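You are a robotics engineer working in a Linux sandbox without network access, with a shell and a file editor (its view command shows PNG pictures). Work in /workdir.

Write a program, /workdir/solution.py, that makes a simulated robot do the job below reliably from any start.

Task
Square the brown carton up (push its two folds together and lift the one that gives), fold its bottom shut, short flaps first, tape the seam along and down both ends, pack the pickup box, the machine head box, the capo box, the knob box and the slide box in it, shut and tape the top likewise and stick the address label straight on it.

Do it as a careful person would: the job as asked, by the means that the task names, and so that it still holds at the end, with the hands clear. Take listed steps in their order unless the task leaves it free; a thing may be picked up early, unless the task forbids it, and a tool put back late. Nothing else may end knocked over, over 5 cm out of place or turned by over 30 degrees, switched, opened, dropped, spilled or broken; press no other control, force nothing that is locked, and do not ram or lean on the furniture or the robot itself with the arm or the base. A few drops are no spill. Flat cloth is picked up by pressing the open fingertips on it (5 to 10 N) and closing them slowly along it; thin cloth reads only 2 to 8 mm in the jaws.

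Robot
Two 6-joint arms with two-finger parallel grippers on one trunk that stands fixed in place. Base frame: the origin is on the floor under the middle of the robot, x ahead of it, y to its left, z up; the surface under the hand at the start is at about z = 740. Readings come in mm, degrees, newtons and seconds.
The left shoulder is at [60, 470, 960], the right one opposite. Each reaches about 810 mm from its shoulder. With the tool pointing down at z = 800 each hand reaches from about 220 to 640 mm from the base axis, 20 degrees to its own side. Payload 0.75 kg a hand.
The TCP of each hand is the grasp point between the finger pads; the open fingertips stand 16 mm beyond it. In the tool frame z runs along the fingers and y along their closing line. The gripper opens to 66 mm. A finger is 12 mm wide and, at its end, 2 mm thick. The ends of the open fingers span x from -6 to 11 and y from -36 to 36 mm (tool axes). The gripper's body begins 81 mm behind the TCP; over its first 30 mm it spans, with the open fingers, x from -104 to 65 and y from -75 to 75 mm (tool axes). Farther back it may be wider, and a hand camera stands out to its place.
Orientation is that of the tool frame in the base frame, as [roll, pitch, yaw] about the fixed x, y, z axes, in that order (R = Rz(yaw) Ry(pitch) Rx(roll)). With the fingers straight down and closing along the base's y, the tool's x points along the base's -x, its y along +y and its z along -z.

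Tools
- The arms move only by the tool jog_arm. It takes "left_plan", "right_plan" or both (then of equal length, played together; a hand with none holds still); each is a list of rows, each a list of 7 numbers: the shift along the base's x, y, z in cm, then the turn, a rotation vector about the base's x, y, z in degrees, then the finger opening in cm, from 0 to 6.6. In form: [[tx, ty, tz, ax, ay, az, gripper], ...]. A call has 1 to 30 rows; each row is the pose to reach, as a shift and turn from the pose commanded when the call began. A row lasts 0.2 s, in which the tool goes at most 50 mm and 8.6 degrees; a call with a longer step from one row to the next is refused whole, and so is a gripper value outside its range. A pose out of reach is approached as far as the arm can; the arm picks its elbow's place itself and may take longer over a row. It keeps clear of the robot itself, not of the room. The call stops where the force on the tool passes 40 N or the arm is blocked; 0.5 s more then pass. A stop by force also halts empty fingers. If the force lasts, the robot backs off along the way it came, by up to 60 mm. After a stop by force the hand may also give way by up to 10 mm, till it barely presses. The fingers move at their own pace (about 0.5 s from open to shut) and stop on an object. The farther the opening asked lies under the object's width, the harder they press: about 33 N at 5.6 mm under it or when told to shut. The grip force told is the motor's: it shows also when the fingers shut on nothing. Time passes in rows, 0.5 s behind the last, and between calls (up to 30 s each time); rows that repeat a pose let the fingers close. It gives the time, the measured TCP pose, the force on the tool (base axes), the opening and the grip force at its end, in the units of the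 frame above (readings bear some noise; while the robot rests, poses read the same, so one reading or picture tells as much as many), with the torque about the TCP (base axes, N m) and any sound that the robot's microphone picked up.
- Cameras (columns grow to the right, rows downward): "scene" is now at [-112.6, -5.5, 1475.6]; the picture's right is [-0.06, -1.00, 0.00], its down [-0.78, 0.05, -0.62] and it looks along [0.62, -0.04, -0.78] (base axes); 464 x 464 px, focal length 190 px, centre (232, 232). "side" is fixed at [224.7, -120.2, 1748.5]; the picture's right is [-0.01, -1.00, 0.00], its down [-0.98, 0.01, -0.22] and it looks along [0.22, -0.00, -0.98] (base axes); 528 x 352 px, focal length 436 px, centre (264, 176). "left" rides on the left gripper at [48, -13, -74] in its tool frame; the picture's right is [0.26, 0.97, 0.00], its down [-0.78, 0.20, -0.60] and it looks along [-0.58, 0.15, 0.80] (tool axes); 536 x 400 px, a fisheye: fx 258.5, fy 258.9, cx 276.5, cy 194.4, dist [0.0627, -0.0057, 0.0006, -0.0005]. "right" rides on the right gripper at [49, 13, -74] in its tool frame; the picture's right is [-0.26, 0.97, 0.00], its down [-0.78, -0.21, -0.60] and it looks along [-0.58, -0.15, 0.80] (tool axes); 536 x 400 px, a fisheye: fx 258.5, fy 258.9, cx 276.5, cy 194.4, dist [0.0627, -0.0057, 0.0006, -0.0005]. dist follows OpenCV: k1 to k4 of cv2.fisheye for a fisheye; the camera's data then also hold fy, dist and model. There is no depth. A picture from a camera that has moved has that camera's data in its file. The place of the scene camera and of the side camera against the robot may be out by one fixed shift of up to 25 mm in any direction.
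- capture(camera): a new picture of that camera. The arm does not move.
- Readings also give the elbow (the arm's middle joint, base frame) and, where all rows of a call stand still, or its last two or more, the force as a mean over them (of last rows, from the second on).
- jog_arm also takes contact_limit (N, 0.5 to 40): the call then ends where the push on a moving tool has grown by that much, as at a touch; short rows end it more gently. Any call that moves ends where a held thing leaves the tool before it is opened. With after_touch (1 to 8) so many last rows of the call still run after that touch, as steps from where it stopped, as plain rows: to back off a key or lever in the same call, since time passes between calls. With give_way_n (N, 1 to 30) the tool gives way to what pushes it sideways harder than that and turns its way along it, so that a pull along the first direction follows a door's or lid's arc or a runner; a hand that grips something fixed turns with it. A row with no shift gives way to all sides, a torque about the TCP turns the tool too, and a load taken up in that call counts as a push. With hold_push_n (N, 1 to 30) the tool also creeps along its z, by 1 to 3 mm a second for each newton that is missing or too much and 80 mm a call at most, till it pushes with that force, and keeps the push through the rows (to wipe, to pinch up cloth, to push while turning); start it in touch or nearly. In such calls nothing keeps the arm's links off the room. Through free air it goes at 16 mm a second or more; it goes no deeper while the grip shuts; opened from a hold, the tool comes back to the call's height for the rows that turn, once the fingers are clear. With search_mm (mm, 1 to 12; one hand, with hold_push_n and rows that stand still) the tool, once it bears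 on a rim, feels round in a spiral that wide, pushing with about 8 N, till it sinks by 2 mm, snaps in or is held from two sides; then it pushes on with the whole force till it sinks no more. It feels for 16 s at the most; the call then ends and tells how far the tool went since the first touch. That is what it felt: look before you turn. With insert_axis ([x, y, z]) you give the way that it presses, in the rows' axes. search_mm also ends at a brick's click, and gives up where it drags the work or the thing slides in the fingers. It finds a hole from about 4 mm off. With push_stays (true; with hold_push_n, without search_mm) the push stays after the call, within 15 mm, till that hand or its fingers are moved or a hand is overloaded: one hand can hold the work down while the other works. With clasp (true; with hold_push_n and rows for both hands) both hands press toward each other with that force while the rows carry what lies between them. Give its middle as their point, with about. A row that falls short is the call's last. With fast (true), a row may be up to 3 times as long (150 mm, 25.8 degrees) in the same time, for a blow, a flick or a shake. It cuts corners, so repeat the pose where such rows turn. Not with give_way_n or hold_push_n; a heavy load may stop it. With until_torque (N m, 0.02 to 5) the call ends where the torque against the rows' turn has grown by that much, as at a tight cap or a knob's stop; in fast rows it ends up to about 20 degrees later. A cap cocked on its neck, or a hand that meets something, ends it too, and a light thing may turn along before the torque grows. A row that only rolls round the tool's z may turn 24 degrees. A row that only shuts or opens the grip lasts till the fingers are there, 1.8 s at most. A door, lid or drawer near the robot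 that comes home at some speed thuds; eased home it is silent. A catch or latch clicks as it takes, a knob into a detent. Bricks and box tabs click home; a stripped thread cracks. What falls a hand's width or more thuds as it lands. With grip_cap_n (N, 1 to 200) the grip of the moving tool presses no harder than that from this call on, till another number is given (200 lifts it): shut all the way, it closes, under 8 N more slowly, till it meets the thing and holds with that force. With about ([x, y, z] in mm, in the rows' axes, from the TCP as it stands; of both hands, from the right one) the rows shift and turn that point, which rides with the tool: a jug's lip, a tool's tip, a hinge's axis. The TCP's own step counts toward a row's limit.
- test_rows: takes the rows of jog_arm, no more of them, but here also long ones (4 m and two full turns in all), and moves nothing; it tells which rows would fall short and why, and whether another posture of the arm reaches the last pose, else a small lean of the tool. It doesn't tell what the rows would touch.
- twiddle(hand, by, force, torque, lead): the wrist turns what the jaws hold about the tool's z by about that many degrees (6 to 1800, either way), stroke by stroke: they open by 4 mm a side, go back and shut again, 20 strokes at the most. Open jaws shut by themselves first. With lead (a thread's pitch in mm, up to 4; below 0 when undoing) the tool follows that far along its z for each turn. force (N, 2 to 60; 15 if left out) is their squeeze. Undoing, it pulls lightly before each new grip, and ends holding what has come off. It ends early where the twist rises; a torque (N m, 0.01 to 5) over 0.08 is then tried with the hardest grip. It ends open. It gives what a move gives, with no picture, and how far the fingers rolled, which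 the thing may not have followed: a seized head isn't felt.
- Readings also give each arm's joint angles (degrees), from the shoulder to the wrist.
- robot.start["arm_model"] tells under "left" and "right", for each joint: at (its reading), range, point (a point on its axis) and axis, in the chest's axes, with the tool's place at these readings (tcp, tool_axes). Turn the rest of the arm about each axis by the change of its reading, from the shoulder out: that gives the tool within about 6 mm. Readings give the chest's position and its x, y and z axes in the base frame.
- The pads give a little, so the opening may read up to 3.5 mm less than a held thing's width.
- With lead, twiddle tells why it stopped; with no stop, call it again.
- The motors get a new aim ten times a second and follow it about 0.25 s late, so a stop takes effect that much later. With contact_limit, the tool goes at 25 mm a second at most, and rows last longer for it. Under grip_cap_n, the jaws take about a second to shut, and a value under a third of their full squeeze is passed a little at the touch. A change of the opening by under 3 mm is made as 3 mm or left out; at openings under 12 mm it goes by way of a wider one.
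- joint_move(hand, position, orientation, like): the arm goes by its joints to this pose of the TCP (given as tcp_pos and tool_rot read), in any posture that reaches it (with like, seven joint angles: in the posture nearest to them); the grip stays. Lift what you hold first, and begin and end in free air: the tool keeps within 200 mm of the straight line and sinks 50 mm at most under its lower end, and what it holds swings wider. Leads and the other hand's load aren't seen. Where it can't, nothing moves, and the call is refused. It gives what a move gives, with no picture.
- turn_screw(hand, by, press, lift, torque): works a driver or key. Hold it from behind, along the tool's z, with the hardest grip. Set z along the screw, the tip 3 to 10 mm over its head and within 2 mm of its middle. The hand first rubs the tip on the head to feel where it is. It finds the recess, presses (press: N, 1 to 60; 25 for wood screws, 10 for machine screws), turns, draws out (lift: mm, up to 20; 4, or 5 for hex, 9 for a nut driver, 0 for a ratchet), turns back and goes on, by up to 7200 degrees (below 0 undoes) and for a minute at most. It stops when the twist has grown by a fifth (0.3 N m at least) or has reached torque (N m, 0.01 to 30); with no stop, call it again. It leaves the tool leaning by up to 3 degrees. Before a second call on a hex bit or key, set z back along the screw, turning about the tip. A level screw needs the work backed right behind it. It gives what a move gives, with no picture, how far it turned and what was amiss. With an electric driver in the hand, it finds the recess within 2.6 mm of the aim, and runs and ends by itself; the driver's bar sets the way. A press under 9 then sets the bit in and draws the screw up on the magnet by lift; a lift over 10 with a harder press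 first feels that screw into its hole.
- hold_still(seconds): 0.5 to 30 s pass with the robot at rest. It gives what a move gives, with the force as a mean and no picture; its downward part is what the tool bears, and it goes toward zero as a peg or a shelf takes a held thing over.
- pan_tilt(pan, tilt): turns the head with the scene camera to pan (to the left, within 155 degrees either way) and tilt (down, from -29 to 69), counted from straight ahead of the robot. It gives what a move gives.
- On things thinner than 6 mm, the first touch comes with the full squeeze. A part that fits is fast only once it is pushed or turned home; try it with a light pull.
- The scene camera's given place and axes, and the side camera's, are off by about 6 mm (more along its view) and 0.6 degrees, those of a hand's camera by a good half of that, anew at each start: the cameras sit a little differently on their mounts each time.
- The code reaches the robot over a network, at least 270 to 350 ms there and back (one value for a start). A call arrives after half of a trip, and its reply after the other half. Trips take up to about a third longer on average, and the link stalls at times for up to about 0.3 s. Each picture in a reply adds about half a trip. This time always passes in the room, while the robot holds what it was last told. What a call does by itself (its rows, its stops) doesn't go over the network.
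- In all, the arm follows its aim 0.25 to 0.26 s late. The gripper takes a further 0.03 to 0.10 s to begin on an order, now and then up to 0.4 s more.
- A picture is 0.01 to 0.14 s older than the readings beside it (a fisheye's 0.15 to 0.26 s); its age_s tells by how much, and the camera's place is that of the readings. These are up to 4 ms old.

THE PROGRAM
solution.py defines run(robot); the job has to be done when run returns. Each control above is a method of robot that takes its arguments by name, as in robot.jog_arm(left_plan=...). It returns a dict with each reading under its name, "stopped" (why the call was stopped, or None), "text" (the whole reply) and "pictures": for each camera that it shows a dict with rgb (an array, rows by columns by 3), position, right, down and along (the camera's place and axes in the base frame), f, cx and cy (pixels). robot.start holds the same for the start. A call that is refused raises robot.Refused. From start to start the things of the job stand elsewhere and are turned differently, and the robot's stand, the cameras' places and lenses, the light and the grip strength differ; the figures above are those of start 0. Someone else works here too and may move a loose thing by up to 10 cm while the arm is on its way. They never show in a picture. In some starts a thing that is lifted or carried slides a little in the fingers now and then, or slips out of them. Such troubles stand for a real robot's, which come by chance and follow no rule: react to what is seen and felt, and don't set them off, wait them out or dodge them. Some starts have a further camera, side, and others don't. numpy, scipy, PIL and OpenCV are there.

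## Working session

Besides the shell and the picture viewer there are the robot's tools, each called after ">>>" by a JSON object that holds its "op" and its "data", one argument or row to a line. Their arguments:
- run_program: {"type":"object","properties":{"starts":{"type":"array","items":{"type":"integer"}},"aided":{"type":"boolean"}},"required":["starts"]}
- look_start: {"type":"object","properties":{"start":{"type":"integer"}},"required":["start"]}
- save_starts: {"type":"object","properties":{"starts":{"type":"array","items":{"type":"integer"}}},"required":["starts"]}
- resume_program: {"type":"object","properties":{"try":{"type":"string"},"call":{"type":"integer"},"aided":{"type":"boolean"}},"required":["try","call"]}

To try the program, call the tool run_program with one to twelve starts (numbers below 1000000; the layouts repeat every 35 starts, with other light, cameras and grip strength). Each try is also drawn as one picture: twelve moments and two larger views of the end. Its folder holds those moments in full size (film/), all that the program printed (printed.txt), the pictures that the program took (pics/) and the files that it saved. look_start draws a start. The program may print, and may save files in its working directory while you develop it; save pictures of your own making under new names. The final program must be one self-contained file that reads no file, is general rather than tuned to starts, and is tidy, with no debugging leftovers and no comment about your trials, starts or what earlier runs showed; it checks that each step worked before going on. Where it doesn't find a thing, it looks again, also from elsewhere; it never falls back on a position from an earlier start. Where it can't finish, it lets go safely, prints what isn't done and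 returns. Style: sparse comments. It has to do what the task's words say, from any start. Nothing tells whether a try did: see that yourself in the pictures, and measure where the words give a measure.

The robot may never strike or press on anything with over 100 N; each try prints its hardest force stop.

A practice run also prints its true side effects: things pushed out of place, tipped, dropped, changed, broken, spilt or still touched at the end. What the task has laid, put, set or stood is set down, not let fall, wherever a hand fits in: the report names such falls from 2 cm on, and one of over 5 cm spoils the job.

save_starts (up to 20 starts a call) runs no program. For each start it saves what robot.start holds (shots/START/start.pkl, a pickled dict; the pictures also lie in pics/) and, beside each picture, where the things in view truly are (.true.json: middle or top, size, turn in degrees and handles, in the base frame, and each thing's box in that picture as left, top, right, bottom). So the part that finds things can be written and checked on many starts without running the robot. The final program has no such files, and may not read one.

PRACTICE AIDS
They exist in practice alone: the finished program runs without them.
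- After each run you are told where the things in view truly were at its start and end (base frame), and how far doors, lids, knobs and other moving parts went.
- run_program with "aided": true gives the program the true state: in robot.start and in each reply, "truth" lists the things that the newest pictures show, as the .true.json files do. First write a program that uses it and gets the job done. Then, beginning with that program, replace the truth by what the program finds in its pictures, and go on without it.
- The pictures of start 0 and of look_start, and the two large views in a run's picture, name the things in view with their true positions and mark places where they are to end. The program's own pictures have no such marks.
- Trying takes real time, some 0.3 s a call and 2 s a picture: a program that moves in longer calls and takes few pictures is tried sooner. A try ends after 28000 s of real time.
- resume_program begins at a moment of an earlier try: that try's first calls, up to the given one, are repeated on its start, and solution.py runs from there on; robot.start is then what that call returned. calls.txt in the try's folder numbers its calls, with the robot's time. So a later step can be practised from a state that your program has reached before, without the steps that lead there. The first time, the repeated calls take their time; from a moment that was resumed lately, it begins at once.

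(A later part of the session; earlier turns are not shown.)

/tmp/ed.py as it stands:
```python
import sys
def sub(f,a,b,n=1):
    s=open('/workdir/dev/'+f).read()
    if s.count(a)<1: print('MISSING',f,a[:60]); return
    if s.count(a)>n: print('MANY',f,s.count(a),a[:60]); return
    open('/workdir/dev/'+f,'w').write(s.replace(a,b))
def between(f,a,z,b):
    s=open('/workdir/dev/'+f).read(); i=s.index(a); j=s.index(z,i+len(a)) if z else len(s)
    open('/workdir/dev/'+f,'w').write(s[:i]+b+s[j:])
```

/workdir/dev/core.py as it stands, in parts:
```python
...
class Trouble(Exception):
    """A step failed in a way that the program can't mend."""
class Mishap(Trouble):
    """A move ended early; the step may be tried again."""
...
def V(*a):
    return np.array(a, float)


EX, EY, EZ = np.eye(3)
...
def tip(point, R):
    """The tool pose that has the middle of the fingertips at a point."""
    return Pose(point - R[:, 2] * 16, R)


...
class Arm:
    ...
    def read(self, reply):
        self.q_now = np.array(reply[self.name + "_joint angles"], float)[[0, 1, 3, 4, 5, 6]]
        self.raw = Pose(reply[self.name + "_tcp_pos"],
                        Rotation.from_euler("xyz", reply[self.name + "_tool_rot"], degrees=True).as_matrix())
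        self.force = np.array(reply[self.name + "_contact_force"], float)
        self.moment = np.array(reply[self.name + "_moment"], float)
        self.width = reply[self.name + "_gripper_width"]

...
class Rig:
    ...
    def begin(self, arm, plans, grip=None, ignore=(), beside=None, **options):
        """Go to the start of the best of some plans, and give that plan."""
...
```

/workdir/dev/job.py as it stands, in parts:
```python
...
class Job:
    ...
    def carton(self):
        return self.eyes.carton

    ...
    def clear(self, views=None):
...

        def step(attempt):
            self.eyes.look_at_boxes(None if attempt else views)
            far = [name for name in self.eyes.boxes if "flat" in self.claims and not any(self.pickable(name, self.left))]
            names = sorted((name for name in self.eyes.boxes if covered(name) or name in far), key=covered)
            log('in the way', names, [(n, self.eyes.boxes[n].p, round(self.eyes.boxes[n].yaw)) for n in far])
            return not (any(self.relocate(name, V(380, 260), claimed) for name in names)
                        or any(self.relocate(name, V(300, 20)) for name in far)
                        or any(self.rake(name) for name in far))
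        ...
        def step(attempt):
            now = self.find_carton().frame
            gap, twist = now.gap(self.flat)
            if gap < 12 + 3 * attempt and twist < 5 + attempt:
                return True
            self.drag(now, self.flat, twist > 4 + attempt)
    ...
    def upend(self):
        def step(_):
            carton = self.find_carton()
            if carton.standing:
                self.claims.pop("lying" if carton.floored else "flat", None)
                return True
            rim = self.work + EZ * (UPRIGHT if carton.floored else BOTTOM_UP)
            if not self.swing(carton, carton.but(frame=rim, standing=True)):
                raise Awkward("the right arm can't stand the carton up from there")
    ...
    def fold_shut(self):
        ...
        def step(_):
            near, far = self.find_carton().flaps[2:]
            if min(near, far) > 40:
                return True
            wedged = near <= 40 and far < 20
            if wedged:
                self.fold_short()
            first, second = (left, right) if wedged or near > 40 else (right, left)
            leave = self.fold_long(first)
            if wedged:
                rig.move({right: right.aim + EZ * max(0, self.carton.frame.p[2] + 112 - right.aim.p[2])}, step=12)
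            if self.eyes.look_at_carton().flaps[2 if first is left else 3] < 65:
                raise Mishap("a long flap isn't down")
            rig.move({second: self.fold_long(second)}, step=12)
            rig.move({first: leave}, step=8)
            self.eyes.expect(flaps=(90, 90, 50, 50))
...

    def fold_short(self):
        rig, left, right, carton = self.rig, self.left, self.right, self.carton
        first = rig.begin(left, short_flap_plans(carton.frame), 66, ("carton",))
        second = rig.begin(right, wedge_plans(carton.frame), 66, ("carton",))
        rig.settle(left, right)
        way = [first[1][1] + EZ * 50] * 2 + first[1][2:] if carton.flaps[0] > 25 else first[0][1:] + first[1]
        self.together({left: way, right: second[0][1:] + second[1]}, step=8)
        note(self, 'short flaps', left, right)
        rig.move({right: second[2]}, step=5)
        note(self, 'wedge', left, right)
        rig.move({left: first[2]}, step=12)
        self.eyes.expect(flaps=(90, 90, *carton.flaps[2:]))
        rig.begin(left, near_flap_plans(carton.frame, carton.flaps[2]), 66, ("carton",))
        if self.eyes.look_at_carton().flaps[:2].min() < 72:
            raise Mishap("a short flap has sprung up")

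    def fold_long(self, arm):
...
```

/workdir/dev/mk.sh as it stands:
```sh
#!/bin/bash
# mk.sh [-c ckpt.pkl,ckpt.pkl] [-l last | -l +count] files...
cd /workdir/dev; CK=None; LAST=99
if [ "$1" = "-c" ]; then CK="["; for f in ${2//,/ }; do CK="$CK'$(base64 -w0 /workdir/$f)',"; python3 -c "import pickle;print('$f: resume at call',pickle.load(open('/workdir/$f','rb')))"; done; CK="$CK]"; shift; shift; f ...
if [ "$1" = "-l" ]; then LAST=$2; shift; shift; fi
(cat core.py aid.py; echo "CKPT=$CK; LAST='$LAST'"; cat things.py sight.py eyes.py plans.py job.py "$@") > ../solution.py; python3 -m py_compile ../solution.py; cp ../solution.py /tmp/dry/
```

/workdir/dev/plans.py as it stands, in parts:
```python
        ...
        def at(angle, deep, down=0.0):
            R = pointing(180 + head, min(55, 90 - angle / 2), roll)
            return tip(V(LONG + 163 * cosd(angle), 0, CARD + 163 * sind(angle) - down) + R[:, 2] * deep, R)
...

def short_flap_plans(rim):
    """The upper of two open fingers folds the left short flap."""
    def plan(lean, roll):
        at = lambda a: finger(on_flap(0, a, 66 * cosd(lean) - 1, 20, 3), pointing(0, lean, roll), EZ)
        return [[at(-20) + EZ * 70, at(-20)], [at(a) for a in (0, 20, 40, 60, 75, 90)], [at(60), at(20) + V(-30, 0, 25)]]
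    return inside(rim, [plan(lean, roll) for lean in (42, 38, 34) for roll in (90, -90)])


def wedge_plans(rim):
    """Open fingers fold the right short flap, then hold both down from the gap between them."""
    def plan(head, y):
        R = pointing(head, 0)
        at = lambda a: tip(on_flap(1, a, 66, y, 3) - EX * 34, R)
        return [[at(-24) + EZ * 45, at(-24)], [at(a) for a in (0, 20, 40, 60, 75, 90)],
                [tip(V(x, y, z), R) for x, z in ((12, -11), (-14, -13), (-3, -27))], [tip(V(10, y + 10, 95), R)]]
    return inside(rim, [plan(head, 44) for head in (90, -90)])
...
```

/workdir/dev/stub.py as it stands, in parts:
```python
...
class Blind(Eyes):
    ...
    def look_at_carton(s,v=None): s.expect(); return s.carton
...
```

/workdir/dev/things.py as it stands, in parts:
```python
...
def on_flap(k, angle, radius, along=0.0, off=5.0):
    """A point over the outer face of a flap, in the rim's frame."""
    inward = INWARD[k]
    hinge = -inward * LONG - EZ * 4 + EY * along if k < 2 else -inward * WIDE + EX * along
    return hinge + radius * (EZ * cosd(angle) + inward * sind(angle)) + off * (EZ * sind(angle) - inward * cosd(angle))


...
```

```bash
cd /workdir; cat runs/092*/log.txt | /tmp/f 200 | grep -v "^begin"
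```

```text
===== 4 fold the bottom shut t 603.9 call 338
 see carton #342 144/5 [ 380.2 -182.2 922. ] -52 S skew 84(83.7) flaps [45. -1. -4. 2.]([44.4, -0.0, -3.0, 0.6]) err[-1.3 -7.5] -1.1
short flaps #348 l e[ 4.1 -1.5 8.2] F[-2.4 -0.5 5.3] w66 r e[8.4 0.6 3.4] F[3.9 0.9 8.7] w66 | C[325, -235, 871] yaw-46 tilt90 bbf=-1.6 fbf=-1.5 lbf=77.8 lw=87.5 rbf=85.7 
wedge #349 l e[ 3.3 -0.8 6.3] F[-4.8 -0. 5. ] w66 r e[12.7 2.1 3.1] F[6.6 1.2 7.2] w64 | C[326, -233, 872] yaw-45 tilt90 bbf=-1.5 fbf=-1.5 lbf=87.1 lw=87.6 rbf=101.3 
 see carton #355 65/11 [ 380.7 -181.8 922. ] -46 S skew 88(87.6) flaps [90. 88. -2. -0.]([89.1, 104.3, -1.5, -1.5]) err[ 1. -10.1] -0.9
tip [[-80.0, -117.0, 51.0], [-93.0, -186.0, 51.0]]
nf #357 l e[-0.5 0.8 -1.8] F[-7.2 5.8 -1.8] w66 r e[ 6.2 0.2 -1. ] F[ 2. -0.7 5.4] w65 | C[320, -228, 872] yaw-45 tilt90 bbf=-1.5 btf=1.4 fbf=-1.4 lbf=89.6 lw=87.6 rbf=104.9 
tip [[-84.0, -97.0, 64.0], [-97.0, -165.0, 65.0]]
nf #358 l e[ -4.9 -10.3 -1.8] F[ 5.1 -9.7 -0.6] w66 r e[ 5.7 0.4 -1.7] F[1.7 3.1 4.3] w65 | C[319, -227, 876] yaw-45 tilt92 bbf=-1.5 btf=-1 fbf=7.6 lbf=90.4 lw=87.6 rbf=105.1 
tip [[-86.0, -86.0, 67.0], [-99.0, -155.0, 65.0]]
nf #359 l e[ -6.7 -11.5 1.5] F[ 3.7 -8.9 0. ] w65 r e[ 5.6 0.8 -1.8] F[1.5 3.4 3.2] w65 | C[318, -225, 881] yaw-47 tilt93 bbf=-1.5 btf=-1.9 fbf=9.5 lbf=91.3 lw=87.9 rbf=106 
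tip [[-87.0, -74.0, 69.0], [-100.0, -143.0, 64.0]]
nf #360 l e[ -7.5 -12. 2.7] F[ 4.7 -9.7 1.5] w65 r e[ 5.9 0.8 -1.8] F[1.9 3.3 3.4] w65 | C[319, -222, 884] yaw-48 tilt95 bbf=-1.4 btf=-1.8 fbf=11.1 lbf=91.5 lw=88.7 rbf=106.5 
tip [[-86.0, -66.0, 68.0], [-100.0, -134.0, 60.0]]
nf #361 l e[ -7.1 -14.9 6. ] F[ 3.5 -10.5 1.6] w65 r e[ 6.2 1. -1.7] F[3.5 3.8 4.6] w65 | C[320, -220, 885] yaw-50 tilt95 bbf=-1.4 btf=-1.6 fbf=13.3 lbf=91.5 lw=89.7 rbf=106.7 
tip [[-85.0, -55.0, 66.0], [-99.0, -123.0, 54.0]]
nf #362 l e[ -6.4 -15.2 8.2] F[ 2.3 -9.7 2.5] w65 r e[ 6.6 1. -1.8] F[1.7 3.8 2.1] w64 | C[323, -215, 884] yaw-52 tilt94 bbf=-1.4.4 fbf=14.2 lbf=91.2 lw=91.5 rbf=106.6 
tip [[-86.0, -49.0, 61.0], [-99.0, -116.0, 48.0]]
nf #363 l e[ -6.5 -14.7 9.3] F[-0.5 -8.8 4.4] w65 r e[ 6.7 1.1 -2. ] F[2.3 2.8 2.6] w64 | C[324, -211, 879] yaw-55 tilt93 bbf=-1.4 btf=1.9 fbf=15.3 lbf=90.8 lw=92.3 rbf=105.5 
tip [[-85.0, -43.0, 58.0], [-98.0, -110.0, 43.0]]
nf #364 l e[ -5.9 -14.7 12.1] F[-1. -6.7 4.6] w65 r e[ 6.8 1. -2.1] F[1.9 2.9 2.7] w64 | C[324, -210, 877] yaw-56 tilt92 bbf=-1.4 btf=2.2 fbf=18.1 lbf=90.5 lw=92.3 rbf=105 
tip [[-83.0, -36.0, 50.0], [-97.0, -103.0, 33.0]]
nf #365 l e[ -4.4 -13.6 10.1] F[-2.2 -4.7 5.7] w66 r e[ 6.9 1.1 -2.4] F[2.4 2.5 1.1] w64 | C[324, -208, 873] yaw-56 tilt91 bbf=-1.4 btf=4.1 fbf=24.3 lbf=90.4 lw=92.3 rbf=104.3 
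tip [[-82.0, -32.0, 46.0], [-96.0, -97.0, 24.0]]
nf #366 l e[ -3.5 -12.5 13.5] F[-1.3 -5.3 10.9] w66 r e[ 6.7 1.1 -2.6] F[3.3 3.1 2.9] w64 | C[324, -208, 871] yaw-57 tilt90 bbf=-1.4 btf=4.8 fbf=30.3 lbf=90.3 lw=92.3 rbf=104.1 
tip [[-82.0, -31.0, 44.0], [-96.0, -96.0, 20.0]]
nf #367 l e[ -3.1 -15. 20. ] F[-0. -6.8 10.7] w66 r e[ 6.8 1. -2.6] F[3.1 2.5 3.7] w64 | C[324, -208, 871] yaw-57 tilt90 bbf=-1.4 btf=4.8 fbf=32.6 lbf=90.3 lw=92.3 rbf=104.1 
tip [[-82.0, -33.0, 41.0], [-96.0, -95.0, 14.0]]
nf #368 l e[ -3.8 -16.2 26. ] F[-2.7 -4.6 15.2] w66 r e[ 6.8 1. -2.7] F[2.8 3.2 4.3] w64 | C[324, -208, 871] yaw-57 tilt90 bbf=-1.4 btf=4.8 fbf=33.3 lbf=90.3 lw=92.3 rbf=104.1 
tip [[-81.0, -36.0, 37.0], [-96.0, -98.0, 8.0]]
nf #369 l e[ -3.4 -19.7 30.4] F[-7.7 -3.2 14. ] w66 r e[ 6.9 1.1 -2.7] F[2.8 3.4 3.3] w64 | C[324, -208, 871] yaw-57 tilt90 bbf=-1.4 btf=4.8 fbf=33.5 lbf=90.3 lw=92.3 rbf=104.2 
tip [[-80.0, -39.0, 32.0], [-95.0, -101.0, 3.0]]
nf #370 l e[ -2.4 -22.6 34.1] F[ 0.2 -9.3 17.1] w66 r e[ 6.9 1.1 -2.7] F[2.8 3.9 4.6] w64 | C[324, -208, 871] yaw-57 tilt90 bbf=-1.4 btf=4.9 fbf=33.5 lbf=90.3 lw=92.3 rbf=104.2 
tip [[-80.0, -41.0, 30.0], [-95.0, -103.0, 1.0]]
nf #371 l e[ -2.1 -24.4 39.9] F[-1.5 -9.8 19. ] w66 r e[ 6.9 1.1 -2.7] F[3.4 6.1 3.3] w64 | C[325, -208, 871] yaw-57 tilt90 bbf=-1.4 btf=4.9 fbf=33.5 lbf=90.3 lw=92.3 rbf=104.2 
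```

```bash
cd /workdir; for r in 5 10 12; do grep -E "^spread1" runs/089_start$r/log.txt | /tmp/f 200 | head -1; done; for r in runs/089* ; do grep -E -A4 "^wedge" $r/log.txt | grep -E "see carton|near flap" | head -2 | sed -E 's/.*flaps \[[^]]*\]//; s/near flap #[0-9]+ l (e\[[^]]*\]).*(yaw[-0-9]+).*(fbf=[0-9.]+).*/\1 \2 \3/' | tr '\n' ' '; echo; done
```

```text
spread1 #650 l e[ -0.8 -10.6 13.3] F[ 1.4 -3.7 6.3] w0 r e[0.8 2.8 5. ] F[-1.2 8.2 3.6] w0 | C[445, -130, 792] yaw-53 tilt90 bbf=90 btf=-46.9 fbf=90.1 ftf=-31.3 lw=87.6 
spread1 #783 l e[ -0.8 -17.4 4. ] F[ 2. -7.2 5.5] w0 r e[-1.1 6.8 4.9] F[-0.7 8.4 3.9] w0 | C[433, -131, 792] yaw-53 tilt90 bbf=90.1 btf=-39 fbf=90.1 ftf=-38.8 lw=87.6.2 
spread1 #543 l e[ -0.2 -10.5 7. ] F[ 2.8 -4.1 6. ] w0 r e[0.4 6. 6.4] F[-0.4 9.1 2.6] w0 | C[443, -139, 792] yaw-53 tilt90 bbf=90 btf=-35.4 fbf=90 ftf=-41.2 lw=89.3 
([87.0, 96.2, -1.5, -1.4]) err[-4.1  4.4] 0.5 ([93.4, 94.5, None, -17.0]) err[-5.8  5.4] 0.2 
([92.0, 97.3, -1.5, -1.5]) err[-3.2 -2.9] 0.2 e[ -4.9 -27.4  36.7] yaw-54 fbf=30.6 

([86.4, 96.5, -1.5, -1.4]) err[-2.   1.3] 0.1 e[ 0.3 -7.1 17.8] yaw-50 fbf=90.3 
([89.2, 100.9, -1.5, -1.5]) err[ 1.  -3.3] 0.5 ([91.7, 97.2, None, -19.2]) err[-8.5  1.6] 0.5 
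([91.1, 100.1, -1.5, -1.4]) err[-2.8  1.2] 0.2 ([93.7, 91.5, 15.3, 3.9]) err[-1.8  0.9] -0.2 
([89.3, 100.5, -1.5, -1.5]) err[ 0.3 -9.5] -0.8 
([85.5, 95.8, -1.4, -1.5]) err[-2.1  2.4] 0.1 e[-0.4 -7.2 17.8] yaw-48 fbf=90.3 
```

```bash
cd /workdir; cat > /tmp/e.py <<'E'
exec(open('/tmp/ed.py').read())
sub('plans.py',"""[at(a) for a in (0, 20, 40, 60, 75, 90)], [at(60), at(20) + V(-30, 0, 25)]]""","""[at(a) for a in (0, 22, 44, 66, 84, 99)], [at(60), at(20) + V(-30, 0, 25)]]""")
E
python3 /tmp/e.py; cat > dev/x1.py <<'E'
_fl=Job.fold_long
def fold_long(self, arm):
    _fl(self, arm); raise Trouble("end")
Job.fold_long = fold_long
E
cd dev; ./mk.sh -c runs/089_start5/ck_4.pkl,runs/089_start7/ck_4.pkl,runs/089_start10/ck_4.pkl,runs/089_start11/ck_4.pkl -l 4 stub.py x1.py
```

```text
runs/089_start5/ck_4.pkl: resume at call 403
runs/089_start7/ck_4.pkl: resume at call 338
runs/089_start10/ck_4.pkl: resume at call 491
runs/089_start11/ck_4.pkl: resume at call 296
```

>>> {"op": "resume_program", "data": {
  "try": "089_start7",
  "call": 338
}}

```text
start 7: the program ran to its end; ended at 648 s after 20 calls; force stops 0; side effects: pc carton front bottom is still touched; pc carton left bottom is still touched; pc carton right bottom is still touched; picture: runs/093_start7/film.png
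truly, at the start (base frame, mm): pickup box middle [345.0, 184.0, 759.0], turned 51.0 degrees; brown carton inside top [427.0, -250.0, 823.0], turned -93.0 degrees; machine head box middle [454.0, 183.0, 756.0], turned -62.0 degrees; capo box middle [620.0, -61.0, 753.0], turned -89.0 degrees; knob box middle [467.0, -40.0, 754.0], turned 110.0 degrees; slide box middle [431.0, 64.0, 756.0], turned 58.0 degrees; address label middle [597.0, 100.0, 815.0], turned -106.0 degrees; brown carton left bottom flap middle [386.0, -208.0, 748.0], turned to 0.0 degrees (shut 90.0, open 0.0); brown carton front bottom flap middle [380.0, -248.0, 742.0], turned to 0.0 degrees (shut 90.0, open 0.0); brown carton left wall middle [473.0, -212.0, 748.0], turned to 2.0 degrees (shut 90.0, open 0.0); brown carton back bottom flap middle [372.0, -407.0, 751.0], turned to 0.0 degrees (shut 90.0, open 0.0); brown carton back wall middle [463.0, -412.0, 751.0], turned to 178.0 degrees (shut 90.0, open 0.0); brown carton left top flap middle [561.0, -217.0, 748.0], turned to 0.0 degrees (shut 90.0, open 0.0); brown carton front top flap middle [563.0, -257.0, 742.0], turned to 0.0 degrees (shut 90.0, open 0.0); brown carton back top flap middle [554.0, -417.0, 751.0], turned to 0.0 degrees (shut 90.0, open 0.0); label feeder middle [622.0, 93.0, 777.0], turned -106.0 degrees
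truly, at the end (base frame, mm): brown carton middle [323.0, -220.0, 871.0], turned -54.0 degrees; pickup box middle [345.0, 183.0, 759.0], turned 51.0 degrees; brown carton inside top [389.0, -172.0, 916.0], turned -54.0 degrees; machine head box middle [454.0, 183.0, 756.0], turned -62.0 degrees; capo box middle [372.0, 420.0, 753.0], turned -180.0 degrees; knob box middle [369.0, 347.0, 754.0], turned 1.0 degrees; slide box middle [371.0, 272.0, 756.0], turned 0.0 degrees; address label middle [597.0, 100.0, 815.0], turned -106.0 degrees; brown carton back wall middle [458.0, -127.0, 871.0], turned to 91.4 degrees (shut 90.0, open 0.0); brown carton back bottom flap middle [458.0, -127.0, 963.0], turned to -1.4 degrees (shut 90.0, open 0.0); brown carton left bottom flap middle [341.0, -107.0, 908.0], turned to 103.8 degrees (shut 90.0, open 0.0); brown carton front bottom flap middle [356.0, -196.0, 922.0], turned to 90.2 degrees (shut 90.0, open 0.0); brown carton right bottom flap middle [439.0, -239.0, 918.0], turned to 89.9 degrees (shut 90.0, open 0.0); brown carton left wall middle [319.0, -75.0, 871.0], turned to 88.6 degrees (shut 90.0, open 0.0); brown carton back top flap middle [455.0, -129.0, 780.0], turned to 4.1 degrees (shut 90.0, open 0.0); brown carton right wall middle [462.0, -272.0, 871.0], turned to 88.6 degrees (shut 90.0, open 0.0)
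truly, parts that move: brown carton left bottom flap turns from 90 (shut) to 0 (open) degrees: 0 at the start, 0 to 103.8 on the way, 103.8 at the end; brown carton front bottom flap turns from 90 (shut) to 0 (open) degrees: 0 at the start, -3 to 90.2 on the way, 90.2 at the end; brown carton left wall turns from 90 (shut) to 0 (open) degrees: 2 at the start, 2 to 88.6 on the way, 88.6 at the end; brown carton back bottom flap turns from 90 (shut) to 0 (open) degrees: 0 at the start, -1.5 to 0.6 on the way, -1.4 at the end; brown carton back wall turns from 90 (shut) to 0 (open) degrees: 178 at the start, 91.4 to 178 on the way, 91.4 at the end; brown carton left top flap turns from 90 (shut) to 0 (open) degrees: 0 at the start, 0 to 0 on the way, 0 at the end; brown carton front top flap turns from 90 (shut) to 0 (open) degrees: 0 at the start, 0 to 0 on the way, 0 at the end; brown carton back top flap turns from 90 (shut) to 0 (open) degrees: 0 at the start, 0 to 4.8 on the way, 4.1 at the end
TROUBLE 4 end
```

```bash
cd /workdir; cat runs/093*/log.txt | /tmp/f 200 | grep -v "^begin"
```

```text
===== 4 fold the bottom shut t 603.9 call 338
 see carton #342 143/6 [ 380.2 -182.3 922. ] -52 S skew 84(None) flaps [45. -1. -4. 2.]([None, None, None, None])
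short flaps #348 l e[ 2.8 -0.6 7.4] F[ 3.5 -0.9 6.7] w66 r e[7.8 0.5 2.8] F[2.1 0.9 7.1] w66 | 
wedge #349 l e[ 0.6 1.3 -0.9] F[ 2. -0. 3.4] w66 r e[1.9 0.6 4.8] F[-1.5 0.9 8. ] w64 | 
 see carton #355 71/4 [ 382.8 -185.6 922. ] -47 S skew 88(None) flaps [90. 89. -2. -0.]([None, None, None, None])
near flap #358 l e[ 1.7 -6. 18.3] F[-1.4 -1.2 10.9] w66 r e[ 7.3 0.1 -2.3] F[2.3 0.2 1.1] w64 | 
```

```bash
cd /workdir; cat > /tmp/e.py <<'E'
exec(open('/tmp/ed.py').read())
sub('plans.py',"(0, 22, 44, 66, 84, 99)","(0, 20, 40, 60, 78, 94)")
sub('plans.py',"on_flap(1, a, 66, y, 3) - EX * 34, R)","on_flap(1, a, 66, y, 3) - EX * 29, R)")
sub('plans.py',"((12, -11), (-14, -13), (-3, -27))], [tip(V(10, y + 10, 95), R)]]","((15, -11), (-7, -14), (-2, -42))]]")
sub('job.py',"wedge_plans(carton.frame), 66,","wedge_plans(carton.frame), 56,")
E
python3 /tmp/e.py; cd dev; ./mk.sh -c runs/089_start5/ck_4.pkl,runs/089_start7/ck_4.pkl,runs/089_start10/ck_4.pkl,runs/089_start11/ck_4.pkl -l 4 stub.py
```

```text
runs/089_start5/ck_4.pkl: resume at call 403
runs/089_start7/ck_4.pkl: resume at call 338
runs/089_start10/ck_4.pkl: resume at call 491
runs/089_start11/ck_4.pkl: resume at call 296
```

>>> {"op": "resume_program", "data": {
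  "try": "089_start7",
  "call": 338,
  "aided": true
}}

```text
start 7: the program ran to its end; ended at 1344 s after 336 calls; force stops 0; side effects: none; picture: runs/094_start7/film.png
truly, at the start (base frame, mm): pickup box middle [345.0, 184.0, 759.0], turned 51.0 degrees; brown carton inside top [427.0, -250.0, 823.0], turned -93.0 degrees; machine head box middle [454.0, 183.0, 756.0], turned -62.0 degrees; capo box middle [620.0, -61.0, 753.0], turned -89.0 degrees; knob box middle [467.0, -40.0, 754.0], turned 110.0 degrees; slide box middle [431.0, 64.0, 756.0], turned 58.0 degrees; address label middle [597.0, 100.0, 815.0], turned -106.0 degrees; brown carton left bottom flap middle [386.0, -208.0, 748.0], turned to 0.0 degrees (shut 90.0, open 0.0); brown carton front bottom flap middle [380.0, -248.0, 742.0], turned to 0.0 degrees (shut 90.0, open 0.0); brown carton left wall middle [473.0, -212.0, 748.0], turned to 2.0 degrees (shut 90.0, open 0.0); brown carton back bottom flap middle [372.0, -407.0, 751.0], turned to 0.0 degrees (shut 90.0, open 0.0); brown carton back wall middle [463.0, -412.0, 751.0], turned to 178.0 degrees (shut 90.0, open 0.0); brown carton left top flap middle [561.0, -217.0, 748.0], turned to 0.0 degrees (shut 90.0, open 0.0); brown carton front top flap middle [563.0, -257.0, 742.0], turned to 0.0 degrees (shut 90.0, open 0.0); brown carton back top flap middle [554.0, -417.0, 751.0], turned to 0.0 degrees (shut 90.0, open 0.0); label feeder middle [622.0, 93.0, 777.0], turned -106.0 degrees
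truly, at the end (base frame, mm): brown carton middle [341.0, -171.0, 871.0], turned -67.0 degrees; pickup box middle [345.0, 183.0, 759.0], turned 51.0 degrees; brown carton inside top [416.0, -139.0, 916.0], turned -67.0 degrees; machine head box middle [454.0, 183.0, 756.0], turned -62.0 degrees; capo box middle [372.0, 420.0, 753.0], turned -180.0 degrees; knob box middle [369.0, 347.0, 754.0], turned 1.0 degrees; slide box middle [371.0, 272.0, 756.0], turned 0.0 degrees; address label middle [597.0, 100.0, 815.0], turned -106.0 degrees; brown carton front bottom flap middle [341.0, -171.0, 963.0], turned to 0.5 degrees (shut 90.0, open 0.0); brown carton back bottom flap middle [493.0, -113.0, 963.0], turned to 0.7 degrees (shut 90.0, open 0.0); brown carton right bottom flap middle [455.0, -227.0, 947.0], turned to 46.0 degrees (shut 90.0, open 0.0); brown carton left bottom flap middle [383.0, -67.0, 928.0], turned to 76.4 degrees (shut 90.0, open 0.0); brown carton left wall middle [369.0, -30.0, 871.0], turned to 87.6 degrees (shut 90.0, open 0.0); brown carton back wall middle [493.0, -113.0, 871.0], turned to 92.4 degrees (shut 90.0, open 0.0); brown carton right wall middle [465.0, -254.0, 871.0], turned to 87.6 degrees (shut 90.0, open 0.0); brown carton front top flap middle [340.0, -172.0, 780.0], turned to -1.3 degrees (shut 90.0, open 0.0)
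truly, parts that move: brown carton left bottom flap turns from 90 (shut) to 0 (open) degrees: 0 at the start, 0 to 102.3 on the way, 76.4 at the end; brown carton front bottom flap turns from 90 (shut) to 0 (open) degrees: 0 at the start, -3 to 3.6 on the way, 0.5 at the end; brown carton left wall turns from 90 (shut) to 0 (open) degrees: 2 at the start, 2 to 91.5 on the way, 87.6 at the end; brown carton back bottom flap turns from 90 (shut) to 0 (open) degrees: 0 at the start, -2.5 to 6.6 on the way, 0.7 at the end; brown carton back wall turns from 90 (shut) to 0 (open) degrees: 178 at the start, 88.5 to 178 on the way, 92.4 at the end; brown carton left top flap turns from 90 (shut) to 0 (open) degrees: 0 at the start, 0 to 0 on the way, 0 at the end; brown carton front top flap turns from 90 (shut) to 0 (open) degrees: 0 at the start, -1.6 to 0 on the way, -1.3 at the end; brown carton back top flap turns from 90 (shut) to 0 (open) degrees: 0 at the start, 0 to 3.8 on the way, 1 at the end
trying again: a long flap isn't down
trying again: a long flap isn't down
trying again: a long flap isn't down
trying again: a long flap isn't down
trying again: a long flap isn't down
trying again: a long flap isn't down
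trying again: a long flap isn't down
trying again: a long flap isn't down
TROUBLE 4 the flaps don't stay folded
```

```bash
cd /workdir; cat runs/094*/log.txt | /tmp/f 200 | grep -v "^begin"
```

```text
===== 4 fold the bottom shut t 603.9 call 338
 see carton #342 144/5 [ 380.2 -182.3 922. ] -52 S skew 84(83.7) flaps [45. -1. -4. 2.]([44.4, -0.0, -3.0, 0.6]) err[-1.3 -7.5] -1.0
short flaps #348 l e[ 2.9 -0.2 7.1] F[ 1.6 -1.2 6.5] w66 r e[ 6.9 -1.5 1.7] F[3.3 1.3 7.3] w56 | C[324, -234, 871] yaw-46 tilt90 bbf=-1.5 fbf=-1.5 lbf=83.5 lw=87.6 rbf=87.6 
wedge #349 l e[ 1. 1.3 -1.6] F[ 1.2 -0.1 1.9] w66 r e[ 3. -0.7 1.5] F[0.9 1.5 8.8] w56 | C[323, -231, 871] yaw-46 tilt90 bbf=-1.4 btf=1.6 lbf=100.7 lw=87.5 rbf=50.6 
 see carton #355 78/3 [ 383.4 -184.9 922. ] -47 S skew 88(87.5) flaps [89. 87. -2. -0.]([101.2, 51.8, -1.4, -1.9]) err[-0.9 -8.5] -0.7
near flap #358 l e[ -7.6 -22.2 9. ] F[-0.3 -8.8 5.9] w65 r e[ 8.3 -0.8 -2.5] F[3.3 4.8 5.7] w55 | C[341, -198, 871] yaw-61 tilt90 bbf=6.6 btf=3.4 fbf=2 lbf=102.3 lw=91.5 rbf=55.6 
 see carton #363 136/1 [ 414.8 -153. 922. ] -66 S skew 88(87.6) flaps [83. 58. 2. -0.]([85.9, 45.7, 1.3, 0.7]) err[-1.6 -8.8] -0.7
MISHAP a long flap isn't down
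 see carton #370 243/23 [ 418.3 -151.3 922. ] -67 S skew 89(87.6) flaps [89. 46. -0. 1.]([85.4, 45.7, 1.2, 0.7]) err[ 1.6 -9.8] -1.3
swerve [0 0 0] 0
TEXT 376 left_mean force: [-0.53, 0.61, 0.58]
TEXT 376 right_mean force: [2.19, 0.13, 4.25]
upended #377 r e[-0.3 -2.5 -4.6] F[-0.3 4.9 0.2] w2 | C[311, -221, 874] yaw-51 tilt88 bbf=-2.3 btf=1.5 fbf=1.1 lbf=84.9 lw=87.6 rbf=45.7 
 see carton #385 128/9 [ 373.4 -181.8 922. ] -51 S skew 88(87.6) flaps [89. 46. 1. -0.]([84.7, 45.7, 1.0, -0.0]) err[-1.4 -8.6] -0.4
short flaps #392 l e[-0.4 1. 2. ] F[ 1.5 -0. 3.9] w66 r e[2.2 0.3 1.9] F[1.6 0. 5.2] w56 | C[309, -222, 871] yaw-51 tilt90 fbf=1 lbf=90.3 lw=87.6 rbf=87.6 
wedge #393 l e[-1.2 2. -2.8] F[ 0.1 -1.2 1.6] w66 r e[3.2 1.4 2.7] F[1.3 1.6 7.7] w56 | C[311, -222, 871] yaw-50 tilt90.6 btf=1.2 lbf=98.2 lw=87.6 rbf=49.7 
 see carton #399 84/7 [ 374.5 -180.5 922. ] -51 S skew 88(87.5) flaps [89. 86. 1. -0.]([98.7, 51.1, 1.0, -1.5]) err[-0.5 -9.1] -0.5
near flap #402 l e[ -3.1 -17.2 16. ] F[-0.9 -5.8 11.4] w66 r e[ 7. 1. -0.5] F[2. 3.8 5.5] w55 | C[323, -185, 871] yaw-67 tilt90 bbf=3.5 btf=1.5 fbf=1.5 lbf=100.4 lw=89.6 rbf=52.3 
 see carton #407 136/3 [ 408.4 -152.6 922. ] -67 S skew 87(87.6) flaps [79. 57. 2. -0.]([82.1, 46.1, 0.8, 0.8]) err[-2.1 -9. ] -0.0
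MISHAP a long flap isn't down
 see carton #415 238/27 [ 411.7 -151.2 922. ] -68 S skew 89(87.6) flaps [82. 47. -0. 2.]([82.0, 46.1, 0.8, 0.8]) err[ 2. -9.7] -1.3
swerve [0 0 0] 0
upended #422 r e[ 0.5 -0.9 1.4] F[-1.4 5. -0.1] w2 | C[313, -219, 872] yaw-51 tilt87 bbf=-2.3 btf=1.5.8 lbf=81.7 lw=87.6 rbf=46.1 
 see carton #430 138/15 [ 375. -180.5 922. ] -52 S skew 88(87.6) flaps [81. 46. 1. -0.]([81.5, 46.1, 0.7, 0.6]) err[-2. -9.] -0.8
short flaps #437 l e[ 0.9 -0.5 7.6] F[-1.9 -0. 7.4] w66 r e[ 2.5 -0.4 1.2] F[1.4 0.3 4.2] w56 | C[311, -223, 871] yaw-51 tilt90.5.7 lbf=82.7 lw=87.6 rbf=88.2 
wedge #438 l e[-0.1 1.2 -2.6] F[ 0.3 -0.5 2. ] w66 r e[4.2 1.1 1.8] F[1.5 0.7 7.7] w56 | C[314, -222, 871] yaw-49 tilt90.8.7 lbf=98.4 lw=87.6 rbf=50.5 
 see carton #444 84/7 [ 377.6 -179.6 922. ] -50 S skew 88(87.5) flaps [89. 87. 1. -1.]([99.1, 52.2, 0.7, -1.8]) err[-0.1 -9.6] -1.1
near flap #447 l e[ -4.7 -21.7 16.5] F[ 0.7 -7.6 10. ] w66 r e[ 8. 1.1 -1.2] F[1.9 3.8 5. ] w54 | C[326, -187, 871] yaw-65 tilt90 bbf=2.5 btf=1.2 fbf=1.6 lbf=100.4 lw=88.7 rbf=52.8 
 see carton #452 149/4 [ 410.9 -151.4 922. ] -67 S skew 88(87.6) flaps [78. 59. 2. -0.]([82.1, 46.4, 0.8, 0.7]) err[-1.4 -9.4] -1.0
MISHAP a long flap isn't down
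 see carton #460 238/21 [ 413.8 -150.2 922. ] -68 S skew 89(87.6) flaps [85. 47. -0. 2.]([82.0, 46.4, 0.8, 0.7]) err[ 1. -10.5] -1.2
swerve [0 0 0] 0
upended #465 r e[-1. 0.1 0.4] F[0. 3.5 0.6] w2 | C[315, -220, 874] yaw-51 tilt87 bbf=-2.5 btf=1.4.8 lbf=81.7 lw=87.6 rbf=46.4 
 see carton #473 143/11 [ 377.1 -182.3 922. ] -52 S skew 88(87.6) flaps [84. 46. 1. 0.]([81.5, 46.4, 0.7, 0.5]) err[-1.9 -8.8] -0.6
short flaps #481 l e[0.1 1.2 5.1] F[-0.5 -1.5 5.5] w66 r e[1.2 1. 1.6] F[0.1 0.7 4.2] w56 | C[314, -223, 871] yaw-51 tilt90.4.6 lbf=86.1 lw=87.6 rbf=88 
wedge #482 l e[-1. 2. -1.4] F[ 0. -0.6 1.1] w66 r e[3.4 2.3 3.9] F[1.1 0.3 6.5] w56 | C[316, -222, 872] yaw-50 tilt90.2 btf=1.1 lbf=97.6 lw=87.6 rbf=51.2 
 see carton #488 87/8 [ 379.6 -180.3 922. ] -50 S skew 88(87.5) flaps [88. 86. 0. -0.]([98.0, 51.2, 0.6, -1.1]) err[-0.5 -8.7] -0.4
near flap #491 l e[ -2. -16. 16.1] F[-1.9 -6.6 10.8] w66 r e[6.9 2.6 0.1] F[2.7 3.3 5.3] w55 | C[329, -183, 871] yaw-67 tilt90 bbf=3.6 btf=1.6 fbf=1.5 lbf=99.7 lw=90 rbf=51.8 
 see carton #496 130/7 [ 411.9 -153.4 922. ] -68 S skew 88(87.6) flaps [85. 58. 2. -1.]([87.2, 46.9, 1.3, 0.7]) err[-2.4 -9.2] -0.2
MISHAP a long flap isn't down
 see carton #504 166/14 [ 413.1 -152.7 922. ] -69 S skew 88(87.6) flaps [84. 48. 2. -0.]([87.1, 46.9, 1.2, 0.7]) err[-1. -9.9] -1.2
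swerve [0 0 0] 0
upended #511 r e[ 0.5 0.6 -0.5] F[0.4 4. 1.2] w2 | C[315, -219, 875] yaw-51 tilt87 bbf=-2.5 btf=1 fbf=1.2 lbf=86.4 lw=87.6 rbf=46.9 
 see carton #519 125/3 [ 376.1 -181.2 922. ] -51 S skew 88(87.6) flaps [84. 48. 1. -0.]([86.3, 46.9, 1.1, 0.1]) err[-0.7 -8.9] -0.3
short flaps #527 l e[1. 0.2 2.3] F[ 1.2 -2.1 3. ] w66 r e[2.3 2.2 0.3] F[1.7 0.7 2.1] w56 | C[314, -225, 871] yaw-50 tilt90.3 lbf=89.3 lw=87.6 rbf=89.2 
wedge #528 l e[ 0.2 1.5 -2.4] F[0.8 0.1 1.5] w66 r e[ 0.2 10.2 18.3] F[-0.8 4.9 23.3] w56 | C[319, -221, 871] yaw-49 tilt90 bbf=1.3 btf=3.8.3 lbf=95.6 lw=87.8 rbf=52 
 see carton #534 71/1 [ 381.4 -179.2 922. ] -50 S skew 88(87.8) flaps [90. 89. 0. 2.]([95.9, 52.0, 0.3, 1.1]) err[-0.7 -8.8] -0.9
near flap #537 l e[ -5.2 -22.5 9.5] F[-0.1 -8.4 7.5] w65 r e[ 7.9 5.4 -0.5] F[1.4 7.3 7.9] w55 | C[343, -191, 871] yaw-58 tilt90 bbf=4.7 btf=2.8 fbf=3.4 lbf=98.8 lw=90.4 rbf=52.9 
 see carton #542 148/4 [ 416.7 -147.3 922. ] -63 S skew 88(87.6) flaps [73. 60. 2. -1.]([74.3, 45.7, 0.5, 0.7]) err[-1.9 -9.2] 0.0
MISHAP a long flap isn't down
 see carton #550 168/10 [ 417.4 -146.2 922. ] -64 S skew 88(87.6) flaps [75. 47. 1. -1.]([74.3, 45.7, 0.4, 0.7]) err[ -2.1 -10.3] -0.7
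swerve [0 0 0] 0
upended #555 r e[-0.3 -1.4 0.3] F[ 0.2 4.1 -0.2] w2 | C[315, -222, 872] yaw-51 tilt87 bbf=-2.3 btf=1.3 lbf=74.1 lw=87.5 rbf=45.7 
 see carton #563 130/11 [ 376.6 -182.9 922. ] -52 S skew 88(87.5) flaps [74. 46. 0. 0.]([74.0, 45.7, 0.3, 0.5]) err[-1.4 -8.5] -0.6
short flaps #571 l e[ 1.4 -0.1 3.7] F[ 1.8 -0.6 4. ] w66 r e[ 2.5 -0.8 0.1] F[2. 1.6 4.7] w56 | C[314, -226, 871] yaw-50 tilt90.2 lbf=87.9 lw=87.6 rbf=89 
wedge #572 l e[ 0.2 0.7 -1.7] F[ 0.4 -0.6 2.1] w66 r e[3.1 1.1 2.5] F[1.1 0.7 6.8] w56 | C[317, -225, 871] yaw-49 tilt90.3 btf=1 lbf=99.7 lw=87.5 rbf=52.6 
 see carton #578 83/3 [ 380. -182.4 922. ] -50 S skew 88(87.5) flaps [90. 87. -1. -0.]([100.0, 52.6, -0.2, -1.6]) err[ 0.1 -9.2] -0.8
near flap #581 l e[ -3.8 -22.1 16.4] F[-0. -8.9 10.5] w66 r e[ 7.8 1.4 -1.7] F[1.8 4. 4.8] w54 | C[328, -190, 871] yaw-64 tilt90 bbf=3 btf=1.2 fbf=1.7 lbf=100.9 lw=89.2 rbf=53.3 
 see carton #586 138/2 [ 413.8 -153. 922. ] -66 S skew 87(87.6) flaps [74. 58. 2. -0.]([77.1, 47.0, 0.4, 0.7]) err[-1.8 -9.5] -0.5
MISHAP a long flap isn't down
 see carton #594 212/26 [ 416.5 -151.8 922. ] -67 S skew 88(87.6) flaps [80. 48. 1. 0.]([77.0, 47.0, 0.4, 0.7]) err[ 0.5 -10.5] -1.9
swerve [0 0 0] 0
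upended #598 r e[ 1.1 -0.4 -1.6] F[-0.9 3.2 0.6] w2 | C[314, -221, 874] yaw-51 tilt87 bbf=-2.4 btf=1.4 lbf=76.9 lw=87.6 rbf=47 
 see carton #606 132/5 [ 376.2 -180.8 922. ] -52 S skew 88(87.6) flaps [79. 48. 0. 1.]([76.8, 47.0, 0.4, 0.4]) err[-0.7 -8.5] -0.8
short flaps #614 l e[2.6 0.2 6.2] F[0. 0. 6.5] w66 r e[2.4 0.4 1.5] F[0.7 1. 5. ] w56 | C[314, -225, 871] yaw-50 tilt90.2.3 lbf=84.7 lw=87.6 rbf=88 
wedge #615 l e[ 1.9 0.8 -0.3] F[0.2 1. 1.1] w66 r e[3.1 1.4 3.6] F[1. 1.6 5.2] w56 | C[316, -224, 871] yaw-49 tilt90.4 lbf=101.2 lw=87.5 rbf=52.8 
 see carton #621 81/2 [ 379.4 -182.2 922. ] -50 S skew 88(87.5) flaps [91. 87. -0. 0.]([101.4, 52.8, 0.3, -1.1]) err[-0.4 -9.1] -0.8
near flap #624 l e[ -2.5 -19. 16.7] F[ 0.4 -8.2 9.7] w66 r e[7.4 1.4 0.4] F[2. 3.1 4.3] w54 | C[328, -185, 871] yaw-64 tilt90 bbf=1.2 btf=1.5 fbf=1.6 lbf=98.3 lw=88.9 rbf=51.4 
 see carton #629 140/0 [ 411.6 -151.2 922. ] -66 S skew 88(87.6) flaps [61. 59. 1. -1.]([76.7, 45.9, 0.5, 0.8]) err[ -1.9 -10. ] -0.8
MISHAP a long flap isn't down
 see carton #637 198/19 [ 413.8 -150.1 922. ] -67 S skew 88(87.6) flaps [75. 47. 0. 1.]([76.6, 45.9, 0.4, 0.8]) err[-0.2 -9.9] -1.1
swerve [0 0 0] 0
upended #642 r e[-0.3 0.4 -1.5] F[-0.5 3.9 -0.9] w2 | C[315, -220, 872] yaw-51 tilt87 bbf=-2.5 btf=1.4.4 lbf=76.5 lw=87.6 rbf=45.9 
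 see carton #650 132/19 [ 377.4 -180.9 922. ] -52 S skew 88(87.6) flaps [74. 46. 0. 0.]([76.5, 45.9, 0.4, 0.3]) err[-1.5 -8.5] -0.9
short flaps #658 l e[1.1 0.5 3.8] F[ 2.5 -1.2 4.3] w66 r e[ 3.3 -0. 2.2] F[1.9 1.2 5.4] w56 | C[314, -223, 871] yaw-51 tilt90.2 lbf=87.6 lw=87.6 rbf=87.3 
wedge #659 l e[ 0.3 1.2 -1.5] F[ 0.3 -0.2 1.1] w66 r e[3.7 0.8 2.6] F[1.6 1.8 6.2] w56 | C[317, -222, 872] yaw-50 tilt90.3.8 lbf=99.4 lw=87.5 rbf=53.2 
 see carton #665 83/3 [ 380.5 -180.4 922. ] -50 S skew 88(87.5) flaps [90. 89. -1. -1.]([99.7, 53.2, 0.0, -1.5]) err[-0.5 -9. ] -0.3
near flap #668 l e[ -3.3 -22.2 16.4] F[ 0.2 -9.3 10.5] w66 r e[ 7.9 1.2 -0.8] F[2.5 5.5 4.6] w54 | C[329, -187, 871] yaw-64 tilt90 bbf=2.2 btf=1 fbf=1.7 lbf=99.9 lw=88.6 rbf=52.6 
 see carton #673 131/3 [ 414.3 -152.5 922. ] -67 S skew 87(87.6) flaps [68. 57. 2. -1.]([76.4, 46.0, 0.6, 0.7]) err[-2.2 -9.1] -0.8
MISHAP a long flap isn't down
```

```bash
cd /workdir; cat > /tmp/e.py <<'E'
exec(open('/tmp/ed.py').read())
sub('plans.py',"(0, 20, 40, 60, 78, 94)","(0, 20, 40, 60, 78, last)")
sub('plans.py',"def short_flap_plans(rim):","def short_flap_plans(rim, last=95):")
sub('plans.py',"on_flap(1, a, 66, y, 3) - EX * 29, R)","on_flap(1, a, 66, y, 3) - EX * 34, R)")
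sub('plans.py',"((15, -11), (-7, -14), (-2, -42))]]","((12, -11), (-14, -13), (-3, -27))]]")
sub('job.py',"wedge_plans(carton.frame), 56,","wedge_plans(carton.frame), 66,")
sub('job.py',"""        def step(_):
            near, far = self""","""        def step(attempt):
            near, far = self""")
sub('job.py',"                self.fold_short()","                self.fold_short((95, 90, 99)[attempt % 3])")
sub('job.py',"def fold_short(self):","def fold_short(self, depth):")
sub('job.py',"rig.begin(left, short_flap_plans(carton.frame), 66","rig.begin(left, short_flap_plans(carton.frame, depth), 66")
sub('job.py',"""        if self.eyes.look_at_carton().flaps[:2].min() < 72:
            raise Mishap("a short flap has sprung up")
""","""        if self.eyes.look_at_carton().flaps[:2].min() < 72:
            raise Mishap("a short flap has sprung up")
""")
E
python3 /tmp/e.py; cd dev; ./mk.sh -c runs/089_start5/ck_4.pkl,runs/089_start7/ck_4.pkl,runs/089_start10/ck_4.pkl,runs/089_start11/ck_4.pkl -l 4 stub.py x1.py
```

```text
runs/089_start5/ck_4.pkl: resume at call 403
runs/089_start7/ck_4.pkl: resume at call 338
runs/089_start10/ck_4.pkl: resume at call 491
runs/089_start11/ck_4.pkl: resume at call 296
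```

>>> {"op": "resume_program", "data": {
  "try": "089_start7",
  "call": 338,
  "aided": true
}}

```text
start 7: the program ran to its end; ended at 648 s after 20 calls; force stops 0; side effects: pc carton front bottom is still touched; pc carton left bottom is still touched; pc carton right bottom is still touched; picture: runs/095_start7/film.png
truly, at the start (base frame, mm): pickup box middle [345.0, 184.0, 759.0], turned 51.0 degrees; brown carton inside top [427.0, -250.0, 823.0], turned -93.0 degrees; machine head box middle [454.0, 183.0, 756.0], turned -62.0 degrees; capo box middle [620.0, -61.0, 753.0], turned -89.0 degrees; knob box middle [467.0, -40.0, 754.0], turned 110.0 degrees; slide box middle [431.0, 64.0, 756.0], turned 58.0 degrees; address label middle [597.0, 100.0, 815.0], turned -106.0 degrees; brown carton left bottom flap middle [386.0, -208.0, 748.0], turned to 0.0 degrees (shut 90.0, open 0.0); brown carton front bottom flap middle [380.0, -248.0, 742.0], turned to 0.0 degrees (shut 90.0, open 0.0); brown carton left wall middle [473.0, -212.0, 748.0], turned to 2.0 degrees (shut 90.0, open 0.0); brown carton back bottom flap middle [372.0, -407.0, 751.0], turned to 0.0 degrees (shut 90.0, open 0.0); brown carton back wall middle [463.0, -412.0, 751.0], turned to 178.0 degrees (shut 90.0, open 0.0); brown carton left top flap middle [561.0, -217.0, 748.0], turned to 0.0 degrees (shut 90.0, open 0.0); brown carton front top flap middle [563.0, -257.0, 742.0], turned to 0.0 degrees (shut 90.0, open 0.0); brown carton back top flap middle [554.0, -417.0, 751.0], turned to 0.0 degrees (shut 90.0, open 0.0); label feeder middle [622.0, 93.0, 777.0], turned -106.0 degrees
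truly, at the end (base frame, mm): brown carton middle [319.0, -217.0, 871.0], turned -52.0 degrees; pickup box middle [345.0, 183.0, 759.0], turned 51.0 degrees; brown carton inside top [384.0, -167.0, 916.0], turned -52.0 degrees; machine head box middle [454.0, 183.0, 756.0], turned -62.0 degrees; capo box middle [372.0, 420.0, 753.0], turned -180.0 degrees; knob box middle [369.0, 347.0, 754.0], turned 1.0 degrees; slide box middle [371.0, 272.0, 756.0], turned 0.0 degrees; address label middle [597.0, 100.0, 815.0], turned -106.0 degrees; brown carton back wall middle [452.0, -121.0, 871.0], turned to 91.9 degrees (shut 90.0, open 0.0); brown carton back bottom flap middle [453.0, -120.0, 963.0], turned to -1.4 degrees (shut 90.0, open 0.0); brown carton left bottom flap middle [335.0, -105.0, 914.0], turned to 95.6 degrees (shut 90.0, open 0.0); brown carton front bottom flap middle [352.0, -192.0, 922.0], turned to 90.5 degrees (shut 90.0, open 0.0); brown carton right bottom flap middle [436.0, -233.0, 912.0], turned to 98.1 degrees (shut 90.0, open 0.0); brown carton left wall middle [311.0, -72.0, 871.0], turned to 88.0 degrees (shut 90.0, open 0.0); brown carton right wall middle [460.0, -265.0, 871.0], turned to 88.1 degrees (shut 90.0, open 0.0); brown carton back top flap middle [450.0, -123.0, 780.0], turned to 4.3 degrees (shut 90.0, open 0.0)
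truly, parts that move: brown carton left bottom flap turns from 90 (shut) to 0 (open) degrees: 0 at the start, 0 to 96.2 on the way, 95.6 at the end; brown carton front bottom flap turns from 90 (shut) to 0 (open) degrees: 0 at the start, -3 to 90.5 on the way, 90.5 at the end; brown carton left wall turns from 90 (shut) to 0 (open) degrees: 2 at the start, 2 to 88 on the way, 88 at the end; brown carton back bottom flap turns from 90 (shut) to 0 (open) degrees: 0 at the start, -1.5 to 0.6 on the way, -1.4 at the end; brown carton back wall turns from 90 (shut) to 0 (open) degrees: 178 at the start, 91.9 to 178 on the way, 91.9 at the end; brown carton left top flap turns from 90 (shut) to 0 (open) degrees: 0 at the start, 0 to 0 on the way, 0 at the end; brown carton front top flap turns from 90 (shut) to 0 (open) degrees: 0 at the start, 0 to 0 on the way, 0 at the end; brown carton back top flap turns from 90 (shut) to 0 (open) degrees: 0 at the start, 0 to 4.4 on the way, 4.3 at the end
TROUBLE 4 end
```

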